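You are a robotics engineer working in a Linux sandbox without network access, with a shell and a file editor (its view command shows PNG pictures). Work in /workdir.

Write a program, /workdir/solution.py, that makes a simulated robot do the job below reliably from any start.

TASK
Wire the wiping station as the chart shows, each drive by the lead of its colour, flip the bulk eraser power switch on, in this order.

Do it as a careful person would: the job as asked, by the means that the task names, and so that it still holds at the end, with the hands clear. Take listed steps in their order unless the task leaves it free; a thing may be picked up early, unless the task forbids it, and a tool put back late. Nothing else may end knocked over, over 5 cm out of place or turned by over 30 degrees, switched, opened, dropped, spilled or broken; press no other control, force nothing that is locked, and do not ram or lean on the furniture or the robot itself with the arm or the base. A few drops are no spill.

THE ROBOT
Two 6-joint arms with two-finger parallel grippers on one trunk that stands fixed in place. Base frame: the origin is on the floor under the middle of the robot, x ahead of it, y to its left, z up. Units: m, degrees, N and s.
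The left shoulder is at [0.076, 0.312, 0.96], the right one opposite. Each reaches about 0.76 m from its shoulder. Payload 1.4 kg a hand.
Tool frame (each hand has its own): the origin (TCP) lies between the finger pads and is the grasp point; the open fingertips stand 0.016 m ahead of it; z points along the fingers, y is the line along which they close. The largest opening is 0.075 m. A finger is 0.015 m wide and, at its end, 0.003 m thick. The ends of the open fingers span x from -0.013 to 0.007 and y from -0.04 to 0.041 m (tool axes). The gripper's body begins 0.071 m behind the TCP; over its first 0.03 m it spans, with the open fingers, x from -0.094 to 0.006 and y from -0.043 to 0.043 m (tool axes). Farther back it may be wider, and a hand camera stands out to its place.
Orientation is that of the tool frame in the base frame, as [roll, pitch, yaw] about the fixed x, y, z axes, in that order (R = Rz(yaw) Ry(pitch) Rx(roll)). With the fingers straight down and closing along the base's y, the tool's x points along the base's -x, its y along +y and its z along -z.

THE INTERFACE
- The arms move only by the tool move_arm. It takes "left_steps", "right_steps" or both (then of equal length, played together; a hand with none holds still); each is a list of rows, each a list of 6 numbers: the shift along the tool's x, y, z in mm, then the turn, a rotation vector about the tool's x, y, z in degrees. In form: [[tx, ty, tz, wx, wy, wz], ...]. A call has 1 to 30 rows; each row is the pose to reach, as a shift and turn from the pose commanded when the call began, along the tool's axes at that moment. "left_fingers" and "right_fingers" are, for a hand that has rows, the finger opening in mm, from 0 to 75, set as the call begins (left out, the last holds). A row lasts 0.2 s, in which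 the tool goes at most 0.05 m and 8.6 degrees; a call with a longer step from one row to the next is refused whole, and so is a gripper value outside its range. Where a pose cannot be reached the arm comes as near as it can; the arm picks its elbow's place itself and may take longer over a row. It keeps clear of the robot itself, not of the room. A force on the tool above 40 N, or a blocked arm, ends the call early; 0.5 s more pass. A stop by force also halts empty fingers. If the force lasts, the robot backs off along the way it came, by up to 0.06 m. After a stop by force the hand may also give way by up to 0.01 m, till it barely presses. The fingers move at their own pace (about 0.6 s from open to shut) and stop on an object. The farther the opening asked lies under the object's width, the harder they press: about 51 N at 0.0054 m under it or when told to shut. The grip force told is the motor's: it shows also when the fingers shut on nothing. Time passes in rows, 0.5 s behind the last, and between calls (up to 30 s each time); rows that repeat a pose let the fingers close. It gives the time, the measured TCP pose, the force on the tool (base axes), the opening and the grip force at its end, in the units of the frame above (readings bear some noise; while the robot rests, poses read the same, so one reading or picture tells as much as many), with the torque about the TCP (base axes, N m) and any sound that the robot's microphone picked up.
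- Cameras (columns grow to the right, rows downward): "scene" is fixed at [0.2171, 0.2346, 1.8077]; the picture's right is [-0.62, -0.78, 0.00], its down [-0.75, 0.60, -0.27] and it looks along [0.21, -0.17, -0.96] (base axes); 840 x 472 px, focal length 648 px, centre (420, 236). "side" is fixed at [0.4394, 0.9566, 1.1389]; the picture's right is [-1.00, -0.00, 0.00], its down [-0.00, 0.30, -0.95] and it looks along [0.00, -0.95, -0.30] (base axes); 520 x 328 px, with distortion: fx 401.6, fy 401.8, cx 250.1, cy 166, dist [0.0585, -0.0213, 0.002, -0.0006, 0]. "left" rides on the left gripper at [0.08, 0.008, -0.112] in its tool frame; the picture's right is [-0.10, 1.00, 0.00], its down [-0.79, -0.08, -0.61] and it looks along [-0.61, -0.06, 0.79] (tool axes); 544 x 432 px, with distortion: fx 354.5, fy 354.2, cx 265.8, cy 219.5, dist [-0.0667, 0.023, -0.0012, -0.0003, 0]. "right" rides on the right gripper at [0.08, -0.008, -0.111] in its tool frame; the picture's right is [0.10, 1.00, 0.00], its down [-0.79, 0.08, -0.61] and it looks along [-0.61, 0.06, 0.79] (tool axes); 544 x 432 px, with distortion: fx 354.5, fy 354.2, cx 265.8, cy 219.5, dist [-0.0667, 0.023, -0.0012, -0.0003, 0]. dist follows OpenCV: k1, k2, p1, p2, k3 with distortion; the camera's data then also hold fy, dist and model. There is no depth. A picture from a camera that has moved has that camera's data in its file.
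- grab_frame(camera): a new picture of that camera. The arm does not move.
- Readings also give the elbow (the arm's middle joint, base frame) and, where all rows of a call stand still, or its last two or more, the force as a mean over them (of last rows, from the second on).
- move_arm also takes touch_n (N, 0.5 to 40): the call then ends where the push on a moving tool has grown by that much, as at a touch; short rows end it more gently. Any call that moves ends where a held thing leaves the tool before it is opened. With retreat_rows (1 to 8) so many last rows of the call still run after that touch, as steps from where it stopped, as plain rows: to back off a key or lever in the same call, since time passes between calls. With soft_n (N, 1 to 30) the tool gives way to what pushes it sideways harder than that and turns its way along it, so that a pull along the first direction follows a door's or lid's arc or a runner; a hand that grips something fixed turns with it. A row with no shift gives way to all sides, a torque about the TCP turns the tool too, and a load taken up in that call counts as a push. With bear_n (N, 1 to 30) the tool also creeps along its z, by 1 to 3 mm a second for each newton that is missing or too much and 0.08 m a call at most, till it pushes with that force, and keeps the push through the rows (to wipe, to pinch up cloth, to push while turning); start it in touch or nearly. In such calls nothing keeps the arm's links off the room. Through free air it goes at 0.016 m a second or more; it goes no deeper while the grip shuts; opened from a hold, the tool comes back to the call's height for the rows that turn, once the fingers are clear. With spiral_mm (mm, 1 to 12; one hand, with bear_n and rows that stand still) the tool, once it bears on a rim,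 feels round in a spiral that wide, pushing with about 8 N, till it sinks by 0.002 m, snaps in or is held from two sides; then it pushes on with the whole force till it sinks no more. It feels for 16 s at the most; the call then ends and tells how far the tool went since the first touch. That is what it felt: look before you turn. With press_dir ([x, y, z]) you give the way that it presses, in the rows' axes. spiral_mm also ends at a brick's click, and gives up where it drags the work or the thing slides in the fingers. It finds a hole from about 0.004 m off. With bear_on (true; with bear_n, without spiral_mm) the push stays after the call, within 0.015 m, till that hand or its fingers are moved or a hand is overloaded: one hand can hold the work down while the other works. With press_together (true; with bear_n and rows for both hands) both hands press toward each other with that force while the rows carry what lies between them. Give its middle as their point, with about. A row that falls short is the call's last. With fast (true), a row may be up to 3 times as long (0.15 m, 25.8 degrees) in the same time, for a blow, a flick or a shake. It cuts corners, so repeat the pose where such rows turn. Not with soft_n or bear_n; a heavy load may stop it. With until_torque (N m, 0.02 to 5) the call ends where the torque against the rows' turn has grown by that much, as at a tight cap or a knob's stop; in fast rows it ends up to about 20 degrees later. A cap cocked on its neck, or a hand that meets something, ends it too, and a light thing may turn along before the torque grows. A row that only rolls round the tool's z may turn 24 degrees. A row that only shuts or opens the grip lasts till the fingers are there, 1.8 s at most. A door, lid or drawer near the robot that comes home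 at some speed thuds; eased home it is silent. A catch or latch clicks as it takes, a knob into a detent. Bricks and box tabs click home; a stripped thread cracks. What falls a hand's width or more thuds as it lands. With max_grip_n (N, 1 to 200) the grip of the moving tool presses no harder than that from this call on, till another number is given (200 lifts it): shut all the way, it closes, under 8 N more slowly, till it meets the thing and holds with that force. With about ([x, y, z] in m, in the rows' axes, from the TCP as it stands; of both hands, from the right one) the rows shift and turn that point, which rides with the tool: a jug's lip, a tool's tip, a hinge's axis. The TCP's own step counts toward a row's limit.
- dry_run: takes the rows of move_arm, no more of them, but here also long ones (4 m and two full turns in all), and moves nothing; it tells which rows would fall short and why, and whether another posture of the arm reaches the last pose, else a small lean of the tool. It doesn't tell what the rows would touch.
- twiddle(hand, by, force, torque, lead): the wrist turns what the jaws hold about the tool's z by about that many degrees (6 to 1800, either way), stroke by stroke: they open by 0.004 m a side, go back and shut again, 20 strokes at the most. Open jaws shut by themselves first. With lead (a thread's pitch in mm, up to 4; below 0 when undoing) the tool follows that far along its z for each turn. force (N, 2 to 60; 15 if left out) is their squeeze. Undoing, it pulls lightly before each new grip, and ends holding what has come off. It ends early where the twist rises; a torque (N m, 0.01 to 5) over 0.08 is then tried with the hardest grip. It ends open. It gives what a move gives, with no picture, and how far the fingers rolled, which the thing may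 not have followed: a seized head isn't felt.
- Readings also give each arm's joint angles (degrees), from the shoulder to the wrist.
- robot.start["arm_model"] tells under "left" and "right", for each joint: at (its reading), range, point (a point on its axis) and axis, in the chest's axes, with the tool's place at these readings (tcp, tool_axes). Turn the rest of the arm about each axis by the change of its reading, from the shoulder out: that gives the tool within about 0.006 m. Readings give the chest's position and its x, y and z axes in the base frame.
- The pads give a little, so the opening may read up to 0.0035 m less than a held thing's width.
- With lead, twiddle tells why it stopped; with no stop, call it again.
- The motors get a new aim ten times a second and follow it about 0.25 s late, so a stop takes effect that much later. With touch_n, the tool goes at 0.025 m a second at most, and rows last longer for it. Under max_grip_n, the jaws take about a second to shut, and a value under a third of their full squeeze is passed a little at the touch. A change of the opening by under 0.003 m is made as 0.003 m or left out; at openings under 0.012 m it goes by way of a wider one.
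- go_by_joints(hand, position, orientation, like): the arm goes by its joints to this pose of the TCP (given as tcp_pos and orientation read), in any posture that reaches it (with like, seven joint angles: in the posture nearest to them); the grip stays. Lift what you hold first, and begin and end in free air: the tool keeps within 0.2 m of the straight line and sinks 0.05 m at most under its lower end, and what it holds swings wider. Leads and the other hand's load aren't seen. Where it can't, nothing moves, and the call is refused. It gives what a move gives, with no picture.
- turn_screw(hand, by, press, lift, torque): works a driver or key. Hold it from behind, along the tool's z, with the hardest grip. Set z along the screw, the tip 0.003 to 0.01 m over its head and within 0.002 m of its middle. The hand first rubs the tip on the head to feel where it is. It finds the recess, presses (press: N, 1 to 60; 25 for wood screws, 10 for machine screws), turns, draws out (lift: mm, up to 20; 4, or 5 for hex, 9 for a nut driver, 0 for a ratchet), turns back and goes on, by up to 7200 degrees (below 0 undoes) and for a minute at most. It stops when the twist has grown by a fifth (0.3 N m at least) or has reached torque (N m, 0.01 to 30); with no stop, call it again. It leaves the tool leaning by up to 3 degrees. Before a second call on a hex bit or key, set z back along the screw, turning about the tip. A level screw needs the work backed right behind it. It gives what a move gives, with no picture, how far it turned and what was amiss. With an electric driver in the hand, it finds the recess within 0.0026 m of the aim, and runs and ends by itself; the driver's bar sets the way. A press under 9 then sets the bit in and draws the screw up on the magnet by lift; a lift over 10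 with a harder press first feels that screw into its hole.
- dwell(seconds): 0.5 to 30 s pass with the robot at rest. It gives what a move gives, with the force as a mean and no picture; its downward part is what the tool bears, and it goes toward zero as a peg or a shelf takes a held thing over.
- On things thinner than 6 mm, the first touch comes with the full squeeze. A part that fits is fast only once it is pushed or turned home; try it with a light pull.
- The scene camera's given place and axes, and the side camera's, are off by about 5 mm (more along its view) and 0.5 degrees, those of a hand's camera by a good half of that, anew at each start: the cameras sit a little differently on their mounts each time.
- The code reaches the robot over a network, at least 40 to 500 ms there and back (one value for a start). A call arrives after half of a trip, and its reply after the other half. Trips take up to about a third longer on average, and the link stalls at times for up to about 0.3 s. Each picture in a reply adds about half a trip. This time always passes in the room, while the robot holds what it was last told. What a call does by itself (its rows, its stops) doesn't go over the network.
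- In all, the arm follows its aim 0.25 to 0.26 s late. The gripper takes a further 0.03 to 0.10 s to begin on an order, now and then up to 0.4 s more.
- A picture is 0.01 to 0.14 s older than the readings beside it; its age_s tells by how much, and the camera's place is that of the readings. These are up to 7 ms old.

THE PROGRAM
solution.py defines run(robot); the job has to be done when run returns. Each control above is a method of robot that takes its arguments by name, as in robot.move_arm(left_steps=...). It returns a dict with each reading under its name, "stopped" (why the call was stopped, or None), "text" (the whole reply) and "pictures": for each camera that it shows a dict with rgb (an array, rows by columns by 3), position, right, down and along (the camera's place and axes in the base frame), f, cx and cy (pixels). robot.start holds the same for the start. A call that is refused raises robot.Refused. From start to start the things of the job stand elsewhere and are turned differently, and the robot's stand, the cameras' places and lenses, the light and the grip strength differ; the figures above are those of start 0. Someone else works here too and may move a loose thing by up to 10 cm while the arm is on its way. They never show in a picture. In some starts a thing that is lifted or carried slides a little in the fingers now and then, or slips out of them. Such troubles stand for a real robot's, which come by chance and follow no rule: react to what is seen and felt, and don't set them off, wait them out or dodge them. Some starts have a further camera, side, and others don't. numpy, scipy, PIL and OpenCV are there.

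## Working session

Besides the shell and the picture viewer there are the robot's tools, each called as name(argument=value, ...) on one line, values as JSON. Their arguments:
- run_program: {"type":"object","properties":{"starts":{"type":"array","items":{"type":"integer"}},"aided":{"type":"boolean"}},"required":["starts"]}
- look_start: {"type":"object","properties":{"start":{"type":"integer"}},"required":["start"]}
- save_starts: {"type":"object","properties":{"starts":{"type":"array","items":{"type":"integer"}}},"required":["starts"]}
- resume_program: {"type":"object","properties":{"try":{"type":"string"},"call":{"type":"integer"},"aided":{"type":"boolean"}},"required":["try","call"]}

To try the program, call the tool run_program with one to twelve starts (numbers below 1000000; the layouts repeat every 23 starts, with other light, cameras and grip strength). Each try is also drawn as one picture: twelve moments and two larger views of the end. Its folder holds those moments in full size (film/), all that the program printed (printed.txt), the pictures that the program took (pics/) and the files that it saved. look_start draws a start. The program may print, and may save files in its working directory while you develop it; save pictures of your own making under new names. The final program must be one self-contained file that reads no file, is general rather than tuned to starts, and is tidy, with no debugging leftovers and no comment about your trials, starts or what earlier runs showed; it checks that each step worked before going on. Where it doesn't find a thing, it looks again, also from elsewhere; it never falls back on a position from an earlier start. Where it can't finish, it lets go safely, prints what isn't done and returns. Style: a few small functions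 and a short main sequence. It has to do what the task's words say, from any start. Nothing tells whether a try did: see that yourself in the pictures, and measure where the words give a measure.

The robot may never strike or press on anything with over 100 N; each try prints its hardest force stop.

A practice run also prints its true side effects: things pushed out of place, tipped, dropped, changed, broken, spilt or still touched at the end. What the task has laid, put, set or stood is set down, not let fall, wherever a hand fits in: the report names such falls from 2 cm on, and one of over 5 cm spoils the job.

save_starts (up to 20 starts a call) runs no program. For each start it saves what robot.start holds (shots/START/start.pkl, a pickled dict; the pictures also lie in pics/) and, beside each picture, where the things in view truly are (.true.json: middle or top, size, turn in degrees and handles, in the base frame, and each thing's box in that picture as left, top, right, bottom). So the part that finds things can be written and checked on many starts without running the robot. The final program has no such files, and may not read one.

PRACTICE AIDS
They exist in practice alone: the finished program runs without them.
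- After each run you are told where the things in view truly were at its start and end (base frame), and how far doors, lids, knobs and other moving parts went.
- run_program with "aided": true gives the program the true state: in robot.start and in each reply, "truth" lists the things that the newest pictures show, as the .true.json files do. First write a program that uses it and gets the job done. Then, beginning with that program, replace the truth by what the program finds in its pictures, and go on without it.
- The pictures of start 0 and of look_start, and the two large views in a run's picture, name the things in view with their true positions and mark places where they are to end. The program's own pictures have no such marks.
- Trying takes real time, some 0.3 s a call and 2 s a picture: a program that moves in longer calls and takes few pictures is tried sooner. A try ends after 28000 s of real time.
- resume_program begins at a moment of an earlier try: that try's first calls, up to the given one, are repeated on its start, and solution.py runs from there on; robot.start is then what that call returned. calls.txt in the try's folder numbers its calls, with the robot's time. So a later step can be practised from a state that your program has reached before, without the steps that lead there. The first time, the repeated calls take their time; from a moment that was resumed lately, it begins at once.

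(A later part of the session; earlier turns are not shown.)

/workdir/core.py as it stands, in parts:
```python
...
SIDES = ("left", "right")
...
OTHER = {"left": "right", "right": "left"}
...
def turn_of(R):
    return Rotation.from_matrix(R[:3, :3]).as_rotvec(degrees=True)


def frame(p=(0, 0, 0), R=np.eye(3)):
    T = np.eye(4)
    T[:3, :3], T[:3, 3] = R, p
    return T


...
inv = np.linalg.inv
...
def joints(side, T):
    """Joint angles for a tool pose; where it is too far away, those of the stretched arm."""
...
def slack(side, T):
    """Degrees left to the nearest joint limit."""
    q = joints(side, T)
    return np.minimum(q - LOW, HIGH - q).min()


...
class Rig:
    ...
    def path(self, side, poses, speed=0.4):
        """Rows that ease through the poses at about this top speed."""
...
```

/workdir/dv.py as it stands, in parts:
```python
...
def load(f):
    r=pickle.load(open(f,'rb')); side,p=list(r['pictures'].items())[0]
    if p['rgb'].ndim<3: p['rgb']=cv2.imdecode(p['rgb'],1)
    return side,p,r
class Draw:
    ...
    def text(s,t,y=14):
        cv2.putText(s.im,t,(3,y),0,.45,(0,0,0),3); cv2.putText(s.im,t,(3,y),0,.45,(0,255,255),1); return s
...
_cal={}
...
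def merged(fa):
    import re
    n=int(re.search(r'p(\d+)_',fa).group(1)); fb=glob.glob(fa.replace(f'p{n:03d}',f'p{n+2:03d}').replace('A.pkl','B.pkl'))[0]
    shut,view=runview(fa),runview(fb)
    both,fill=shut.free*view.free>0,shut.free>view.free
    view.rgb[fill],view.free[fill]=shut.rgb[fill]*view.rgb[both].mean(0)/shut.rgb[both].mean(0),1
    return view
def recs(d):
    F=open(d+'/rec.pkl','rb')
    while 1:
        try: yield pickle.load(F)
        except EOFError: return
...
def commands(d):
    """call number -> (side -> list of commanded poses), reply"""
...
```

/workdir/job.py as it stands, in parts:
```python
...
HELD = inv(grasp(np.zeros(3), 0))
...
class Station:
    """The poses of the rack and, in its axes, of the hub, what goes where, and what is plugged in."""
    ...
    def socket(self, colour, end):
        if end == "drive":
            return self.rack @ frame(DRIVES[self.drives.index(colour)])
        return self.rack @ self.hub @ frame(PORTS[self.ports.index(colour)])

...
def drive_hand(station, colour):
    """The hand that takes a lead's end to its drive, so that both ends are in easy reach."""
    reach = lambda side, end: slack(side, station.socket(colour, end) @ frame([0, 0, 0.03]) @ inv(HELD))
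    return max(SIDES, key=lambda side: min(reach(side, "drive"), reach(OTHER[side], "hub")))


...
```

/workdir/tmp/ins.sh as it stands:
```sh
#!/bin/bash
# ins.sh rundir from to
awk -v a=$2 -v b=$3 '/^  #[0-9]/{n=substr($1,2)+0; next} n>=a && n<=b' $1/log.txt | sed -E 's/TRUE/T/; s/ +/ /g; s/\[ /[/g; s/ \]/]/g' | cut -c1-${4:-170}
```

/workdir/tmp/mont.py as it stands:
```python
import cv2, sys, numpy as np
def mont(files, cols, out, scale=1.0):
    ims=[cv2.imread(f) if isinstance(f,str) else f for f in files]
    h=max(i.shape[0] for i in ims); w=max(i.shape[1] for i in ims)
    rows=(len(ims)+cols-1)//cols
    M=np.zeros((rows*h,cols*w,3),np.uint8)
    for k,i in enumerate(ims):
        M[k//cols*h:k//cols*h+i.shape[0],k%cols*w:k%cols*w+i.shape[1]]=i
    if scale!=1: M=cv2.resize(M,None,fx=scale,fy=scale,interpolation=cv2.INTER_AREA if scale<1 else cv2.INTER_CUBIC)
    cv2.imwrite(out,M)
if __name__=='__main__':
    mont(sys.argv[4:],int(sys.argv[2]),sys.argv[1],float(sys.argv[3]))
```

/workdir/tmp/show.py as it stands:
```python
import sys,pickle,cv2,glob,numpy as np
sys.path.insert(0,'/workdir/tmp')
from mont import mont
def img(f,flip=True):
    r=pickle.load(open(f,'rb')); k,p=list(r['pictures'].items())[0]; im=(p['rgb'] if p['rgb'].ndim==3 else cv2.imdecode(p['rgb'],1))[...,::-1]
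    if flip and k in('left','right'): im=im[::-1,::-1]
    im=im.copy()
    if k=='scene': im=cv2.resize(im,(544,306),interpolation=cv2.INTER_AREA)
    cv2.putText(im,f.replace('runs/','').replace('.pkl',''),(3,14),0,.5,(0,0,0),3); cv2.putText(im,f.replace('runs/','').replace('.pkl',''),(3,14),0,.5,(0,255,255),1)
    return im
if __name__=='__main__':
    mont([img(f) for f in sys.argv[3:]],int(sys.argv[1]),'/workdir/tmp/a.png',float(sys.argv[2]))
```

```bash
cd /workdir && cat > tmp/d2.py <<'E'
import sys; sys.path.insert(0,'/workdir')
from dv import *
for d,ns in (('runs/025_start10',(125,)),('runs/025_start3',(386,)),('runs/025_start2',(70,)),('runs/025_start6',(75,))):
    C=commands(d)
    for n in ns:
        rows,r=C[n]
        print(d,n,[l for l in r['text'].split('\n') if 'reach' in l or 'clear' in l])
        for T in rows['right']: print('    ',T[:3,3].round(3),joints('right',T).round(1))
        print('   R',r['right_tcp_pos'],r['right_joint angles'],r['right_elbow'])
# max pan reached for each arm with no complaint
for d in sorted(glob.glob('runs/025_start*')):
    if '.' in d: continue
    best={s:(0,) for s in SIDES}
    for n,(name,k,r) in enumerate(recs(d)):
        if 'left_tcp_pos' in r:
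            for s in SIDES:
                q=r[s+'_joint angles']
                if q[0]>best[s][0]: best[s]=(q[0],n,q,r[s+'_tcp_pos'])
    print(d,best)
E
python3 tmp/d2.py; grep -h CALIB runs/025_start{3,10,2,6}/log.txt | cut -c1-250
```

```text
runs/025_start10 125 ['right hand out of reach, approached as far as the arm can: row 7 (row 7: the arm would meet the other arm; short by 0.006 m and 1.0 degrees)']
     [0.518 0.008 0.956] [32.3 28.2 87.5 13.   7.2  7.3]
     [0.51  0.029 0.946] [36.1 31.1 84.  15.6  0.7  1.4]
     [0.496 0.057 0.934] [41.1 35.  79.3 19.1 -7.9 -6.4]
     [0.477 0.089 0.921] [ 47.1  39.7  73.6  23.4 -18.4 -15.9]
     [0.452 0.12  0.911] [ 53.4  44.5  67.7  27.8 -29.4 -25.9]
     [0.428 0.146 0.905] [ 59.   48.8  62.4  31.7 -39.  -34.6]
     [0.407 0.165 0.901] [ 63.3  52.2  58.3  34.7 -46.5 -41.4]
     [0.388 0.18  0.9  ] [ 66.8  54.8  55.1  37.1 -52.5 -46.8]
   R [0.4048, 0.1687, 0.9062] [62.8, 50.4, 0.0, 59.9, 33.0, 132.5, 38.0] [0.1621, -0.101, 1.128]
runs/025_start3 386 ['right hand out of reach, approached as far as the arm can: row 1 (row 1: the arm would meet the other arm; short by 0.02 m and 3.0 degrees)']
     [0.41  0.176 0.884] [ 64.1  56.9  54.3  35.5 -50.6 -50.7]
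     [0.442 0.178 0.85 ] [ 61.7  71.5  32.9  46.1 -52.2 -55.7]
     [0.459 0.167 0.824] [ 59.9  81.6  18.2  53.4 -53.4 -59.1]
   R [0.3894, 0.1714, 0.9004] [65.4, 48.8, 0.0, 66.0, 28.9, 138.7, 47.7] [0.1511, -0.101, 1.134]
runs/025_start2 70 ['right hand out of reach, approached as far as the arm can: row 8 (row 8: the arm would meet the other arm; short by 0.012 m and 3.0 degrees)']
     [ 0.529 -0.003  0.961] [30.5 28.2 87.5 11.7  7.   3.3]
     [0.52  0.018 0.95 ] [34.3 30.5 85.  13.8  0.4 -2.7]
     [0.506 0.043 0.938] [ 39.2  33.5  81.8  16.6  -8.2 -10.4]
     [0.485 0.073 0.925] [ 45.2  37.1  77.9  20.  -18.6 -19.9]
     [0.461 0.102 0.914] [ 51.5  40.9  73.8  23.6 -29.5 -29.7]
     [0.437 0.127 0.908] [ 57.   44.3  70.2  26.7 -39.1 -38.4]
     [0.417 0.144 0.906] [ 61.3  46.9  67.4  29.2 -46.7 -45.2]
     [0.4   0.158 0.905] [ 64.7  49.   65.2  31.1 -52.6 -50.5]
   R [0.4036, 0.1535, 0.9096] [63.1, 46.0, 0.0, 68.8, 28.1, 137.7, 46.1] [0.1549, -0.1129, 1.1431]
runs/025_start6 75 ['right hand out of reach, approached as far as the arm can: row 8 (row 8: the arm would meet the other arm; short by 0.007 m and 1.0 degrees)']
     [ 0.513 -0.006  0.957] [30.9 25.8 90.9 12.1  8.1  4.9]
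     [0.504 0.014 0.947] [34.7 28.2 88.3 14.3  1.5 -1. ]
     [0.49  0.04  0.934] [39.7 31.4 84.9 17.2 -7.1 -8.9]
     [0.47  0.069 0.921] [ 45.8  35.2  80.8  20.7 -17.6 -18.5]
     [0.446 0.098 0.911] [ 52.2  39.2  76.5  24.4 -28.6 -28.5]
     [0.423 0.122 0.905] [ 57.8  42.7  72.8  27.7 -38.3 -37.3]
     [0.403 0.14  0.902] [ 62.2  45.5  69.8  30.2 -45.8 -44.2]
     [0.386 0.154 0.902] [ 65.6  47.7  67.5  32.3 -51.8 -49.6]
   R [0.388, 0.1513, 0.9048] [64.5, 45.3, 0.0, 70.1, 30.0, 137.8, 46.2] [0.149, -0.1119, 1.146]
runs/025_start1 {'left': (48.0, 300, [48.0, 30.8, 0.0, 86.1, 15.5, 127.5, 28.2], [0.4818, -0.0411, 0.9531]), 'right': (69.6, 372, [69.6, 40.6, 0.0, 77.5, 28.1, 137.9, 56.5], [0.3387, 0.1665, 0.9076])}
runs/025_start10 {'left': (41.7, 6, [41.7, 20.2, 0.0, 85.1, 58.8, 103.6, 38.8], [0.3643, 0.0449, 0.9589]), 'right': (63.0, 126, [63.0, 60.9, 0.0, 60.0, 23.4, 140.1, 41.9], [0.422, 0.1706, 0.8305])}
runs/025_start11 {'left': (52.4, 111, [52.4, 35.2, 0.0, 78.6, 19.3, 130.3, 30.4], [0.4687, -0.0818, 0.9576]), 'right': (71.1, 245, [71.1, 40.5, 0.0, 77.7, 29.1, 142.6, 50.6], [0.3345, 0.1568, 0.9124])}
runs/025_start12 {'left': (49.7, 333, [49.7, 12.9, 0.0, 127.4, -7.1, 128.0, 28.4], [0.3933, 0.0395, 0.8898]), 'right': (62.5, 75, [62.5, 49.2, 0.0, 63.5, 33.5, 137.1, 46.6], [0.408, 0.1514, 0.9016])}
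runs/025_start14 {'left': (53.2, 326, [53.2, 14.8, 0.0, 122.9, 3.7, 131.2, 33.3], [0.3739, 0.0325, 0.8832]), 'right': (64.9, 68, [64.9, 42.2, 0.0, 77.0, 25.9, 137.6, 49.2], [0.3791, 0.1441, 0.8994])}
runs/025_start15 {'left': (49.8, 150, [49.8, 28.0, 0.0, 90.7, 14.3, 127.5, 33.4], [0.461, -0.0469, 0.9506]), 'right': (59.4, 168, [59.4, 22.1, 0.0, 109.4, 7.0, 137.5, 36.4], [0.3801, 0.0359, 0.9094])}
runs/025_start2 {'left': (51.1, 452, [51.1, 11.1, 0.0, 126.9, -7.6, 128.1, 30.0], [0.3904, 0.0259, 0.9068]), 'right': (63.2, 71, [63.2, 46.0, 0.0, 68.7, 28.2, 138.5, 46.7], [0.4037, 0.1525, 0.9112])}
runs/025_start3 {'left': (49.2, 139, [49.2, 13.2, 0.0, 126.7, -2.4, 127.9, 28.4], [0.3881, 0.051, 0.8817]), 'right': (66.0, 321, [66.0, 45.5, 0.0, 70.2, 27.5, 136.9, 45.9], [0.378, 0.168, 0.9056])}
runs/025_start4 {'left': (54.5, 129, [54.5, 18.5, 0.0, 115.0, 3.2, 131.7, 32.2], [0.3926, -0.0058, 0.9043]), 'right': (63.0, 70, [63.0, 44.9, 0.0, 71.1, 25.6, 136.8, 41.8], [0.4027, 0.1507, 0.909])}
runs/025_start5 {'left': (50.6, 136, [50.6, 10.1, 0.0, 129.7, -6.4, 128.5, 28.5], [0.382, 0.0451, 0.8939]), 'right': (61.0, 453, [61.0, 32.6, 0.0, 91.5, 17.9, 136.6, 42.4], [0.3915, 0.091, 0.9094])}
runs/025_start6 {'left': (52.4, 300, [52.4, 10.5, 0.0, 128.7, -4.9, 129.4, 30.2], [0.3752, 0.0352, 0.8948]), 'right': (64.5, 75, [64.5, 45.3, 0.0, 70.1, 30.0, 137.8, 46.2], [0.388, 0.1513, 0.9048])}
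runs/025_start7 {'left': (52.2, 57, [52.2, 34.6, 0.0, 79.1, 22.3, 131.5, 35.1], [0.4639, -0.0728, 0.9533]), 'right': (69.5, 271, [69.5, 36.9, 0.0, 83.2, 21.6, 139.2, 47.7], [0.3422, 0.1558, 0.9191])}
CALIBRATED {'left': array([-1.1257, -0.0272, -0.1431, -1.7837,  0.9976,  1.9458]), 'right': array([-0.727 ,  0.1987,  0.1034,  0.4765, -1.4788, -0.4926])} [0.5725 0.0525 0.8443] [ 0.      0.     -6.6886] 0.9909599187833558 6 ['yellow', 'blue', 'red',
CALIBRATED {'left': array([ 0.8282, -0.1414, -0.1608, -1.6977, -1.6352, -1.1327]), 'right': array([-0.6582, -0.2371,  0.2984, -1.1141,  0.8982, -2.4643])} [0.5824 0.0684 0.8462] [0.     0.     2.2862] 1.1246461968199353 6 ['yellow', 'blue', 'red', 'o
CALIBRATED {'left': array([ 1.666 ,  0.025 ,  0.6993,  3.3986,  0.884 , -0.7855]), 'right': array([1.0943, 0.032 , 0.0324, 0.2952, 1.1753, 1.6386])} [0.5772 0.0688 0.8451] [ 0.      0.     -3.4907] 1.8880937076222761 6 ['yellow', 'blue', 'red', 'oran
CALIBRATED {'left': array([ 1.3938,  0.2241,  0.2297,  1.2027, -0.0253,  0.536 ]), 'right': array([ 0.7956,  0.055 ,  0.0924, -1.1663,  0.0364, -0.1168])} [0.581  0.0646 0.845 ] [0.     0.     8.5233] 1.0024669406718572 6 ['yellow', 'blue', 'red', 'o
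```

```bash
cd /workdir && cat > tmp/d3.py <<'E'
import sys; sys.path.insert(0,'/workdir')
from dv import *
import job; from job import *
import __main__; __main__.Station=Station
class U(pickle.Unpickler):
    def find_class(s,m,n):
        return getattr(job,n) if hasattr(job,n) and n in('Pinch','Station') else super().find_class(m,n)
for d in sorted(glob.glob('runs/02[345]_start*')):
    f=glob.glob(d+'/c*_cal.pkl')
    if not f: continue
    a,rest=U(open(f[0],'rb')).load(); st=Station(); st.__dict__.update(rest[0])
    out=[]
    for c in ('yellow','red','white','orange'):
        s=drive_hand(st,c)
        out.append(c[:3]+' '+s[0]+' '+' '.join(f"{slack(k,st.socket(c,e)@frame([0,0,z])@inv(HELD)):.0f}" for k,e,z in((s,'drive',.02),(OTHER[s],'hub',.02))))
    H=st.rack@st.hub
    print(d[5:],st.rack[:3,3].round(3),round(turn_of(st.rack)[2]),H[:3,3].round(3),round(turn_of(H)[2]),' | '.join(out))
E
python3 tmp/d3.py
```

```text
024_start0 [0.594 0.048 0.845] 0 [0.49  0.046 0.77 ] -6 yel l 67 39 | red l 67 41 | whi r 58 52 | ora r 62 56
024_start1 [0.565 0.059 0.844] 2 [0.448 0.056 0.769] 10 yel l 63 47 | red l 58 52 | whi l 53 48 | ora l 50 55
024_start13 [0.576 0.059 0.846] -3 [0.454 0.083 0.771] 0 yel l 66 39 | red l 62 42 | whi l 59 48 | ora r 57 45
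024_start15 [0.562 0.066 0.844] -2 [0.464 0.054 0.768] 4 yel l 61 43 | red l 57 47 | whi l 58 51 | ora l 54 50
024_start2 [0.577 0.068 0.846] -4 [0.475 0.069 0.771] 3 yel l 65 43 | red l 62 46 | whi l 60 54 | ora r 56 51
024_start7 [0.552 0.026 0.846] -2 [0.45  0.038 0.77 ] 3 yel l 64 43 | red l 59 47 | whi l 54 46 | ora l 51 49
024_start8 [0.584 0.046 0.845] 5 [0.48  0.051 0.77 ] 0 yel l 60 42 | red l 64 45 | whi l 51 53 | ora r 68 53
024_start9 [0.591 0.059 0.844] 5 [0.466 0.076 0.768] 5 yel l 62 43 | red l 64 47 | whi l 52 55 | ora r 67 49
025_start1 [0.564 0.058 0.844] 2 [0.447 0.055 0.768] 10 yel l 63 47 | red l 58 52 | whi l 53 48 | ora l 50 55
025_start10 [0.582 0.068 0.846] 2 [0.478 0.087 0.771] 1 yel l 66 37 | red l 61 44 | whi l 55 51 | ora r 62 50
025_start11 [0.56  0.033 0.845] 3 [0.442 0.054 0.77 ] 9 yel l 60 46 | red l 59 50 | whi l 50 46 | ora l 48 53
025_start12 [0.583 0.078 0.845] 6 [0.485 0.072 0.77 ] 1 yel l 62 42 | red l 60 46 | whi l 52 53 | ora r 66 53
025_start14 [0.582 0.058 0.844] 8 [0.469 0.049 0.769] 1 yel l 58 42 | red l 61 46 | whi l 49 52 | ora r 70 50
025_start15 [0.562 0.068 0.844] -2 [0.464 0.056 0.768] 4 yel l 61 43 | red l 57 47 | whi l 58 51 | ora l 54 50
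025_start2 [0.577 0.069 0.845] -3 [0.475 0.069 0.77 ] 3 yel l 65 43 | red l 61 46 | whi l 60 54 | ora r 56 51
025_start3 [0.573 0.053 0.844] -7 [0.477 0.059 0.769] -1 yel l 66 41 | red l 63 44 | whi l 61 51 | ora r 53 54
025_start4 [0.594 0.044 0.846] 6 [0.486 0.052 0.77 ] -3 yel l 60 40 | red l 64 43 | whi l 51 50 | ora r 69 56
025_start5 [0.578 0.069 0.846] 9 [0.471 0.077 0.771] 4 yel l 59 43 | red l 59 46 | whi l 49 54 | ora r 69 51
025_start6 [0.581 0.065 0.845] 9 [0.466 0.067 0.77 ] 2 yel l 59 41 | red l 60 45 | whi l 49 53 | ora r 70 51
025_start7 [0.552 0.026 0.845] -2 [0.45  0.038 0.77 ] 3 yel l 64 43 | red l 59 47 | whi l 54 46 | ora l 51 49
```

```bash
cd /workdir && bash tmp/ins.sh runs/025_start3 316 352 200; echo; bash tmp/ins.sh runs/025_start11 240 260 200;  echo; bash tmp/ins.sh runs/025_start10 124 146 200
```

```text
 yellow drive 317_ldraw_back q 0.88 [572.1 53. 842.4] [0.3 0.3 -6.7] miss [1.1 -0.1 -3.8] [-0.7 -0.1 0.5] T [0.572, 0.127, 0.862] y-5 t1
SEAT 18 snap
 yellow hub 323_rgauge q 0.86 [572.9 52.2 844.7] [0.4 0.5 -7.1] n2 [-3.4 -0.7 0.1] miss [-40.4 -0.3 42.4] [0.5 -0.5 -0.] T [0.424, 0.161, 0.835] y1 t2
 yellow hub 325_rgauge q 0.76 [572. 54.5 845.1] [0.3 0.5 -6.8] n2 [-2.6 -0.6 -0.3] miss [5.5 -8.5 19.5] [-0.5 0.3 -0.6] T [0.47, 0.154, 0.812] y0 t1
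 held 1.6999999999999997 0.0161
 yellow hub 327_rland q 0.75 [572.5 53.4 842.9] [0.5 1.1 -7.] n0 [0. 0. 0.] miss [8.7 0.6 -1.9] [-0.3 -0.1 0.5] T [0.473, 0.163, 0.79] y1 t0
SEAT 18 
 yellow hub 329_rseat q 0.74 [572.5 52.7 844.4] [0.6 0.9 -7.3] n0 [0. 0. 0.] miss [7.8 1.2 0.6] [-0.2 -0.8 0.6] T [0.472, 0.164, 0.792] y1 t1
PULL 7 [0.0007 -0.0021 0.0108] 
PULL 11 [0.0044 0.0063 0.0369] 
 yellow hub 333_rgauge q 0.73 [573. 52. 846.2] [0.4 0.7 -7.6] n2 [-2.9 -0.6 -0.6] miss [-46.5 -0.8 15.3] [-1.6 1.4 1.9] T [0.419, 0.162, 0.807] y2 t2
 yellow hub 335_rgauge q 0.74 [571.6 54.1 845.] [0.3 0.5 -7.] n2 [3.2 0.5 -0.9] miss [8.6 -2.6 22.8] [0.6 -0.2 -1.3] T [0.473, 0.16, 0.813] y0 t1
 held 1.9000000000000015 0.0159
 yellow hub 337_rland q 0.74 [572. 53.7 843.] [0.5 1. -7.] n0 [0. 0. 0.] miss [8.2 0.9 -1.5] [-0.4 -0.1 0.5] T [0.472, 0.164, 0.79] y2 t1
SEAT 18 
 yellow hub 339_rseat q 0.72 [572.3 52.9 844.8] [0.4 0.6 -7.3] n0 [0. 0. 0.] miss [7.5 0.7 -1.] [0.3 -1.4 0.1] T [0.471, 0.163, 0.79] y1 t2
PULL 7 [0.0004 0.0001 0.0121] 
 yellow hub 342_rgauge q 0.74 [572.3 52.9 846.1] [0.4 0.3 -7.7] n2 [-4.2 -1.7 0.2] miss [-43.1 -2.2 16.1] [-1.1 1.4 1.6] T [0.423, 0.161, 0.806] y2 t1
 yellow hub 344_rgauge q 0.75 [571.6 54. 845.1] [0.3 0.1 -7.] n2 [-2.7 -0.8 0.5] miss [7.6 -6.4 17.1] [-0.2 0.3 -1.3] T [0.472, 0.156, 0.807] y0 t1
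 held 1.9000000000000015 0.0159
 yellow hub 346_rland q 0.76 [572.2 53.3 843.] [0.4 1.2 -7.] n0 [0. 0. 0.] miss [9.3 -0.5 -1.8] [-0.3 -0.6 0.4] T [0.473, 0.162, 0.79] y2 t1
SEAT 18 
 yellow hub 348_rseat q 0.76 [573.2 52. 844.4] [0.6 1.1 -7.3] n0 [0. 0. 0.] miss [8.6 0.8 2.1] [-0.4 -1.4 0.5] T [0.472, 0.164, 0.793] y2 t1
PULL 7 [0.0013 -0.0004 0.0129] 
HANG AGAIN right {'right': 'plug'}
UNPLUG left yellow
 yellow drive 353_lunplug q 0.81 [574.1 54.3 843.8] [0.1 0.2 -6.4] miss [-47.9 -0.5 13.5] [0.8 1.9 -0.5] T [0.572, 0.127, 0.857] y-6 t1

 yellow drive 241_ldraw_back q 0.89 [559.1 34.9 842.8] [0.4 0.3 3.6] miss [1.8 0.1 -3.5] [-1.2 -0.9 0.6] T [0.555, 0.099, 0.862] y4 t2
SEAT 18 snap
 yellow hub 247_rgauge q 0.83 [560.1 33.4 847.1] [0.1 -1.7 3.6] n3 [-2.9 0.7 4.3] miss [-39.1 -0.1 42.] [0.9 1.4 0.] T [0.379, 0.139, 0.832] y8 t2
 yellow hub 249_rgauge q 0.75 [559.9 33.5 846.7] [0.1 -0.3 3.1] n2 [-0.7 4.5 -2.1] miss [5.2 -7.4 16.2] [-0.4 -1.2 -0.4] T [0.424, 0.139, 0.809] y7 t3
 held -0.2999999999999995 0.016
 yellow hub 251_rland q 0.89 [559.1 33.7 845.] [0.1 0.4 3.1] n1 [-1.1 4.2 0.8] miss [10.2 -5.2 -6.2] [-0.5 -0.1 0.5] T [0.427, 0.147, 0.79] y8 t1
 yellow hub 253_rland q 0.91 [558.8 34.6 845.] [0.1 0.6 3.2] n1 [-2. 7.2 0.4] miss [7.6 -4.9 -6.2] [-0.6 -0.3 0.5] T [0.424, 0.15, 0.79] y8 t1
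 yellow hub 255_rland q 0.88 [558.9 34.1 844.9] [0.2 0.7 3.1] n0 [-1.5 5.9 0.1] miss [5.1 -0.9 -6.1] [-0.6 -0.4 0.5] T [0.421, 0.152, 0.79] y8 t1
SEAT 18 
 yellow hub 257_rseat q 0.90 [560.5 32.1 846.4] [0.2 0.6 2.8] n0 [-0.1 0.4 0.] miss [4.3 4.5 -5.8] [-0. -1.8 0.3] T [0.42, 0.152, 0.79] y8 t2
PULL 7 [0.0005 -0.0002 0.0138] 
 yellow hub 260_rgauge q 0.82 [560.2 32.4 847.3] [0.2 0.2 2.8] n1 [-4.4 6.9 -1.7] miss [-39.2 5. 21.6] [-0.5 0.2 1.5] T [0.378, 0.146, 0.816] y9 t0

REFUSED go_by_joints connect it found no way there; nothing moved
 yellow hub 127_rgauge q 0.81 [582.3 67.1 847.9] [0.2 0.1 1.6] n3 [-1.2 -0.3 0.5] miss [-34.7 -8.1 35.8] [-0.3 -0.2 -0.6] T [0.424, 0.173, 0.822] y0 t2
 yellow hub 129_rgauge q 0.79 [581.4 69.7 848.2] [0. 0.2 1.8] n3 [-0.2 -0. -0.2] miss [18.8 -18. 19.7] [0.4 -1.8 -4.3] T [0.477, 0.165, 0.806] y-3 t1
 held -3.9000000000000017 0.0162
 yellow hub 131_rland q 0.83 [581.8 68.4 846.3] [-0.1 0.5 1.8] n2 [0.3 0. -0.] miss [16.9 -11.3 -0.4] [-0.3 -1.2 -2.9] T [0.475, 0.172, 0.79] y-2 t1
 shift [-1.7 0.1 0.2] level -0.2
 yellow hub 133_rland q 0.81 [582.9 67.7 846.1] [0.1 0.4 1.5] n2 [-0.9 -0.2 0.1] miss [9. 0.2 -0.] [-0.6 -1.9 -2.9] T [0.468, 0.183, 0.79] y-2 t1
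 yellow hub 135_rdraw_back q 0.83 [582. 69.9 846.5] [0. 0.8 1.8] n2 [-1.2 -0.2 -0.7] miss [5.2 0.2 -1.9] [0.8 -2.8 -4.2] T [0.464, 0.182, 0.787] y-3 t1
SEAT 18 
 yellow hub 137_rseat q 0.78 [583.7 66.9 848.2] [0.1 0.5 1.8] n2 [-0.9 1.1 -0.7] miss [6.2 -0.3 -2.8] [1.5 -1.6 -2.2] T [0.464, 0.182, 0.787] y-1 t2
SEAT 22 
 yellow hub 139_rseat q 0.82 [583.3 66.8 848.] [0.1 0.6 1.5] n0 [0. 0. 0.] miss [5.2 -0. -7.7] [1.5 -1. -1.2] T [0.464, 0.182, 0.783] y0 t2
EVENT 140 seat stopped in row 5 (right hand): the arm was blocked; the commanded pose is now the measured one None
SEAT 25 
 yellow hub 142_rseat q 0.78 [582.5 68.5 847.9] [0.4 0.8 1.6] n0 [0. 0. 0.] miss [5.4 -0.2 -8.7] [1.3 -0.6 -1.1] T [0.464, 0.182, 0.782] y0 t3
EVENT 143 seat stopped in row 5 (right hand): the arm was blocked; the commanded pose is now the measured one snap
SEAT 27 snap
CHECK done 147 287.4
```

```bash
cd /workdir && python3 tmp/show.py 3 1 runs/025_start11/p247*.pkl runs/025_start11/p249*.pkl runs/025_start11/p251*.pkl runs/025_start3/p323*.pkl runs/025_start3/p325*.pkl runs/025_start3/p327*.pkl; bash tmp/ins.sh runs/025_start11 260 302 200
```

```text
 yellow hub 262_rgauge q 0.74 [559.3 34.5 846.4] [0. 0.3 3.3] n3 [3.2 0.7 -4.7] miss [10.4 -7. 25.8] [-0.2 -0.7 -4.1] T [0.427, 0.141, 0.817] y7 t1
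 held -0.2999999999999995 0.016
 yellow hub 264_rland q 0.87 [559.2 33.7 844.7] [0.1 0.6 3.1] n2 [1.1 -0.5 -0.8] miss [5.9 10.4 -1.] [-0.3 -0.1 0.5] T [0.421, 0.157, 0.79] y11 t0
 shift [-8.4 -0.1 0.7] level -0.2
 yellow hub 266_rland q 0.89 [559.6 33.8 844.9] [0. 0.6 3.3] n0 [-1.6 0.9 -0.5] miss [9.4 1.8 -0.1] [-0.1 -0.3 0.] T [0.431, 0.151, 0.79] y11 t0
 yellow hub 268_rdraw_back q 0.91 [559.9 33.7 844.5] [0.1 0.9 3.3] n0 [0. 0. 0.] miss [-0.6 3. -1.4] [1.2 -1.4 -0.5] T [0.422, 0.149, 0.789] y10 t2
 yellow hub 270_rland q 0.85 [558.4 35.1 844.9] [0.1 0.4 3.3] n1 [-0.7 0.1 -0.1] miss [6.7 -1.3 -0.1] [0.1 0.1 0.] T [0.43, 0.147, 0.79] y11 t1
 yellow hub 272_rland q 0.87 [559.6 34. 844.8] [0. 0.4 3.2] n1 [-0.9 0.4 -0.] miss [6.6 0.3 -0.2] [-0.3 0.3 0.1] T [0.43, 0.149, 0.79] y11 t0
 yellow hub 274_rdraw_back q 0.91 [560.2 33.6 844.3] [0. 0.8 3.4] n0 [0. 0. 0.] miss [-0.6 2.4 -1.1] [0.1 -0.9 -0.6] T [0.423, 0.149, 0.789] y10 t1
 yellow hub 276_rland q 0.90 [559.2 34.1 845.] [0.1 0.4 3.3] n0 [-1.6 0.7 -0.] miss [7.2 -0.2 -0.3] [-0.3 0.3 0.1] T [0.43, 0.149, 0.79] y11 t1
 yellow hub 278_rdraw_back q 0.86 [560.7 32.7 844.3] [0.1 0.8 3.2] n0 [0. 0. 0.] miss [-8.6 3.1 -1.1] [-0.7 -0.3 0.4] T [0.415, 0.149, 0.79] y11 t0
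PULL 7 [0.0017 -0.0016 0.0152] 
 yellow hub 281_rgauge q 0.68 [559.9 32.7 847.2] [0.1 0.3 2.9] n3 [-0.3 -0.3 -0.2] miss [-40.5 2. 23.8] [-0.5 0.4 1.4] T [0.384, 0.141, 0.814] y12 t1
 yellow hub 283_rgauge q 0.78 [560. 33.9 846.2] [0.2 0.7 3.2] n3 [0.3 0. -0.7] miss [5. -6.5 21.7] [0.3 -0.6 -0.6] T [0.431, 0.141, 0.811] y10 t1
 held -0.09999999999999636 0.016
 yellow hub 285_rland q 0.84 [559.7 33.8 844.5] [0.1 0.6 3.2] n1 [-0.6 -0. 0.4] miss [8.6 -1.5 -1.3] [-0.2 0.4 0.1] T [0.425, 0.145, 0.789] y10 t1
 shift [-8.9 -0. 0.8] level -0.5
 yellow hub 287_rland q 0.88 [559.6 33.9 844.7] [0. 0.6 3.3] n2 [-3.4 1.2 0.8] miss [10.3 -0.8 0.1] [0.2 0. -0.3] T [0.432, 0.149, 0.79] y10 t1
 yellow hub 289_rdraw_back q 0.88 [559.5 33.4 844.4] [0. 0.9 3.3] n1 [-0.5 0. 0.] miss [-1.3 2.1 0.1] [1.6 -1.1 -0.6] T [0.422, 0.148, 0.789] y10 t2
 yellow hub 291_rland q 0.89 [559.1 34.2 844.9] [0.1 0.4 3.3] n1 [-0.4 0.1 1.] miss [4.5 0.7 0.3] [-0. 0.3 0.] T [0.429, 0.148, 0.79] y10 t1
 yellow hub 293_rland q 0.89 [560. 32.5 844.6] [0. 0.5 3.1] n1 [-0.7 0.3 0.8] miss [5.5 1.1 0.3] [-0.1 0.4 0.2] T [0.43, 0.149, 0.79] y10 t1
 yellow hub 295_rland q 0.87 [559.7 33.1 844.8] [0.1 0.3 3.2] n1 [-0.5 0.1 1.1] miss [5.5 -0.6 0.2] [-0.1 0.6 0.3] T [0.431, 0.147, 0.79] y11 t1
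 yellow hub 297_rdraw_back q 0.82 [560.6 32.9 844.6] [0.1 0.8 3.2] n1 [-0.7 2.3 -0.3] miss [-1. -2.4 -2.9] [0.8 -0.5 -0.2] T [0.424, 0.146, 0.786] y10 t1
SEAT 18 snap
CHECK done 301 603.0
```

View /workdir/tmp/a.png

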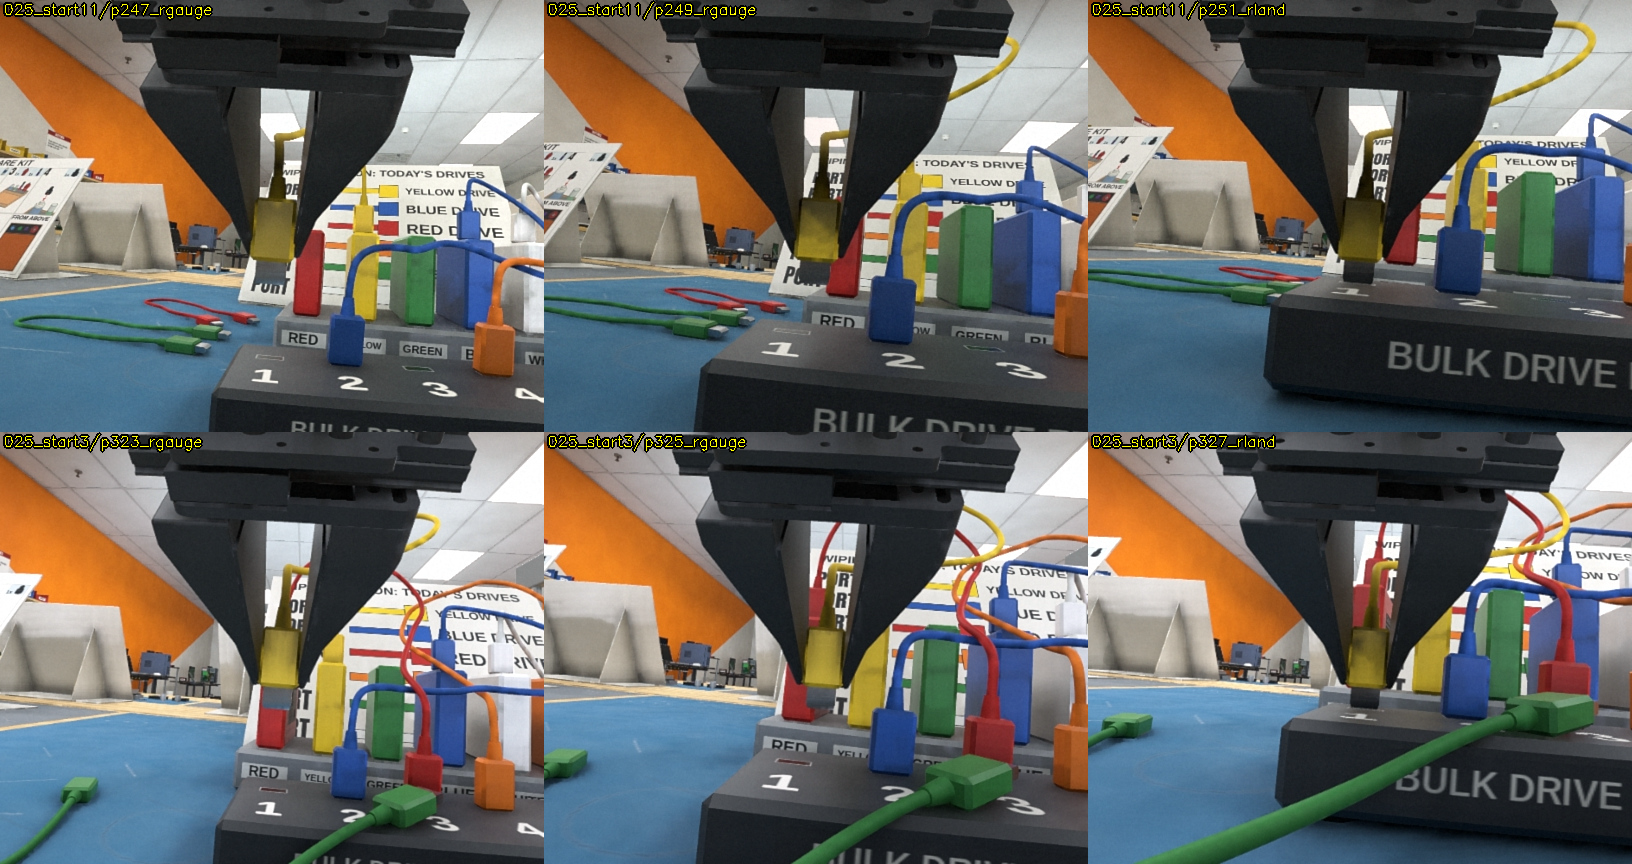

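```bash
cd /workdir && grep -H ^plan runs/025_start{1,2,3,6,7,10}/log.txt | cut -c10-150; cat > tmp/d4.py <<'E'
import sys; sys.path.insert(0,'/workdir')
from dv import *
fs=[]
for d,n in ((3,222),(3,281),(1,96),(2,312),(6,252),(7,154)):
    c=[f for f in sorted(glob.glob(f'runs/025_start{d}/p*pick_leadA.pkl')) if int(f.split('/p')[-1][:3])<=n][-1]
    v=merged(c); fs.append(Draw(v,1).text(v.name).im)
mont(fs,3,'tmp/a.png',1)
E
python3 tmp/d4.py
```

```text
start1/log.txt:plan right white [ 0.375  -0.294   0.7558] 0.07800000000000004 0.04 [  1.9 -86.1   0. ]
start1/log.txt:plan right blue [ 0.573  -0.21    0.7558] 0.08000000000000004 0.023 [   2.9 -102.7    0. ]
start1/log.txt:plan right orange [ 0.51   -0.262   0.7558] 0.08000000000000004 0.04 [  2.6 -67.6   0. ]
start1/log.txt:plan left yellow [0.361  0.318  0.7558] 0.08000000000000004 0.033 [ 6.8 92.2  0. ]
start1/log.txt:plan left blue [0.415  0.222  0.7558] 0.07600000000000004 0.04 [  2.2 -50.3   0. ]
start1/log.txt:plan left blue [0.397  0.242  0.7558] 0.05600000000000003 0.04 [  2.5 -86.7   0. ]
start1/log.txt:plan left red [0.444  0.389  0.7558] 0.07800000000000004 0.031 [ 2.3 97.6  0. ]
start1/log.txt:plan left green [0.479  0.338  0.7558] 0.09400000000000006 0.04 [ 2.7 83.6  0. ]
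start2/log.txt:plan left yellow [0.341  0.248  0.7571] 0.09000000000000005 0.021 [  2.  106.2   0. ]
start2/log.txt:plan left green [0.427  0.335  0.7571] 0.08200000000000005 0.04 [  2.2 114.9   0. ]
start2/log.txt:plan left red [0.6593 0.3665 0.756 ] 0.08200000000000005 0.04 [ 4.1 49.1 40. ]
start2/log.txt:plan right white [ 0.389  -0.159   0.7571] 0.07800000000000004 0.04 [  2.  -85.7   0. ]
start2/log.txt:plan right blue [ 0.511  -0.307   0.7571] 0.09600000000000006 0.024 [  2.9 -84.3   0. ]
start2/log.txt:plan right orange [ 0.439  -0.22    0.7571] 0.08000000000000004 0.04 [  2.2 -94.4   0. ]
start3/log.txt:plan right white [ 0.357  -0.267   0.7563] 0.07800000000000004 0.031 [  1.8 -90.    0. ]
start3/log.txt:plan right orange [ 0.463  -0.235   0.7563] 0.08000000000000004 0.04 [  2.3 -76.8   0. ]
start3/log.txt:plan right blue [ 0.6277 -0.2429  0.7561] 0.08000000000000004 0.04 [  3.8 -43.8  30. ]
start3/log.txt:plan left red [0.55   0.396  0.7563] 0.08000000000000004 0.04 [ 2.8 86.9  0. ]
start3/log.txt:plan left yellow [0.373  0.336  0.7563] 0.08000000000000004 0.037 [ 6.9 81.9  0. ]
start3/log.txt:plan left green [0.356  0.259  0.7563] None 0.026 [ 9.8 17.2  0. ]
start3/log.txt:plan left green [0.383  0.251  0.7563] None 0.04 [  9.9 -87.9   0. ]
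start3/log.txt:plan left green [0.507  0.321  0.7563] 0.05400000000000003 0.04 [  4.8 117.7   0. ]
start6/log.txt:plan left yellow [0.365 0.318 0.757] 0.07800000000000004 0.04 [ 1.9 93.3  0. ]
start6/log.txt:plan left green [0.462 0.378 0.757] 0.07800000000000004 0.04 [  2.3 109.2   0. ]
start6/log.txt:plan left red [0.6178 0.351  0.7569] 0.09400000000000006 0.04 [ 4.9 61.  30. ]
start6/log.txt:plan left red [0.607  0.3356 0.7574] 0.07200000000000004 0.04 [ 4. 55. 20.]
start6/log.txt:plan right orange [ 0.468 -0.253  0.757] 0.08200000000000005 0.032 [   2.4 -109.1    0. ]
start6/log.txt:plan right white [ 0.381 -0.241  0.757] 0.08000000000000004 0.04 [  6.9 -98.3   0. ]
start6/log.txt:plan right blue [ 0.6094 -0.2083  0.7569] 0.08600000000000005 0.04 [  5.5 -54.3  30. ]
start6/log.txt:plan right blue [ 0.588  -0.1976  0.7574] 0.06600000000000003 0.04 [  3.6 -55.2  20. ]
start7/log.txt:plan right orange [ 0.473  -0.285   0.7573] 0.07800000000000004 0.024 [  2.4 -85.8   0. ]
start7/log.txt:plan right blue [ 0.524  -0.25    0.7573] 0.08000000000000004 0.04 [   2.6 -108.5    0. ]
start7/log.txt:plan right white [ 0.347  -0.266   0.7573] 0.07600000000000004 0.033 [  6.8 -94.1   0. ]
start7/log.txt:plan left yellow [0.39   0.368  0.7573] 0.08000000000000004 0.04 [  2.  108.5   0. ]
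start7/log.txt:plan left green [0.454  0.367  0.7573] 0.08000000000000004 0.04 [ 2.3 89.6  0. ]
start7/log.txt:plan left red [0.601  0.3266 0.7577] 0.08000000000000004 0.04 [ 3.5 56.2 20. ]
start10/log.txt:plan left green [0.439  0.38   0.7582] 0.08000000000000004 0.04 [ 2.2 96.4  0. ]
start10/log.txt:plan left yellow [0.386  0.294  0.7582] 0.08000000000000004 0.04 [ 1.9 98.2  0. ]
start10/log.txt:plan left red [0.583  0.343  0.7582] 0.06600000000000003 0.04 [  3.3 104.9   0. ]
start10/log.txt:plan left red [0.5858 0.3683 0.7586] 0.09400000000000006 0.04 [ 3.5 84.3 20. ]
start10/log.txt:plan left red [0.523  0.305  0.7582] 0.08000000000000004 0.04 [  2.6 -59.1   0. ]
```

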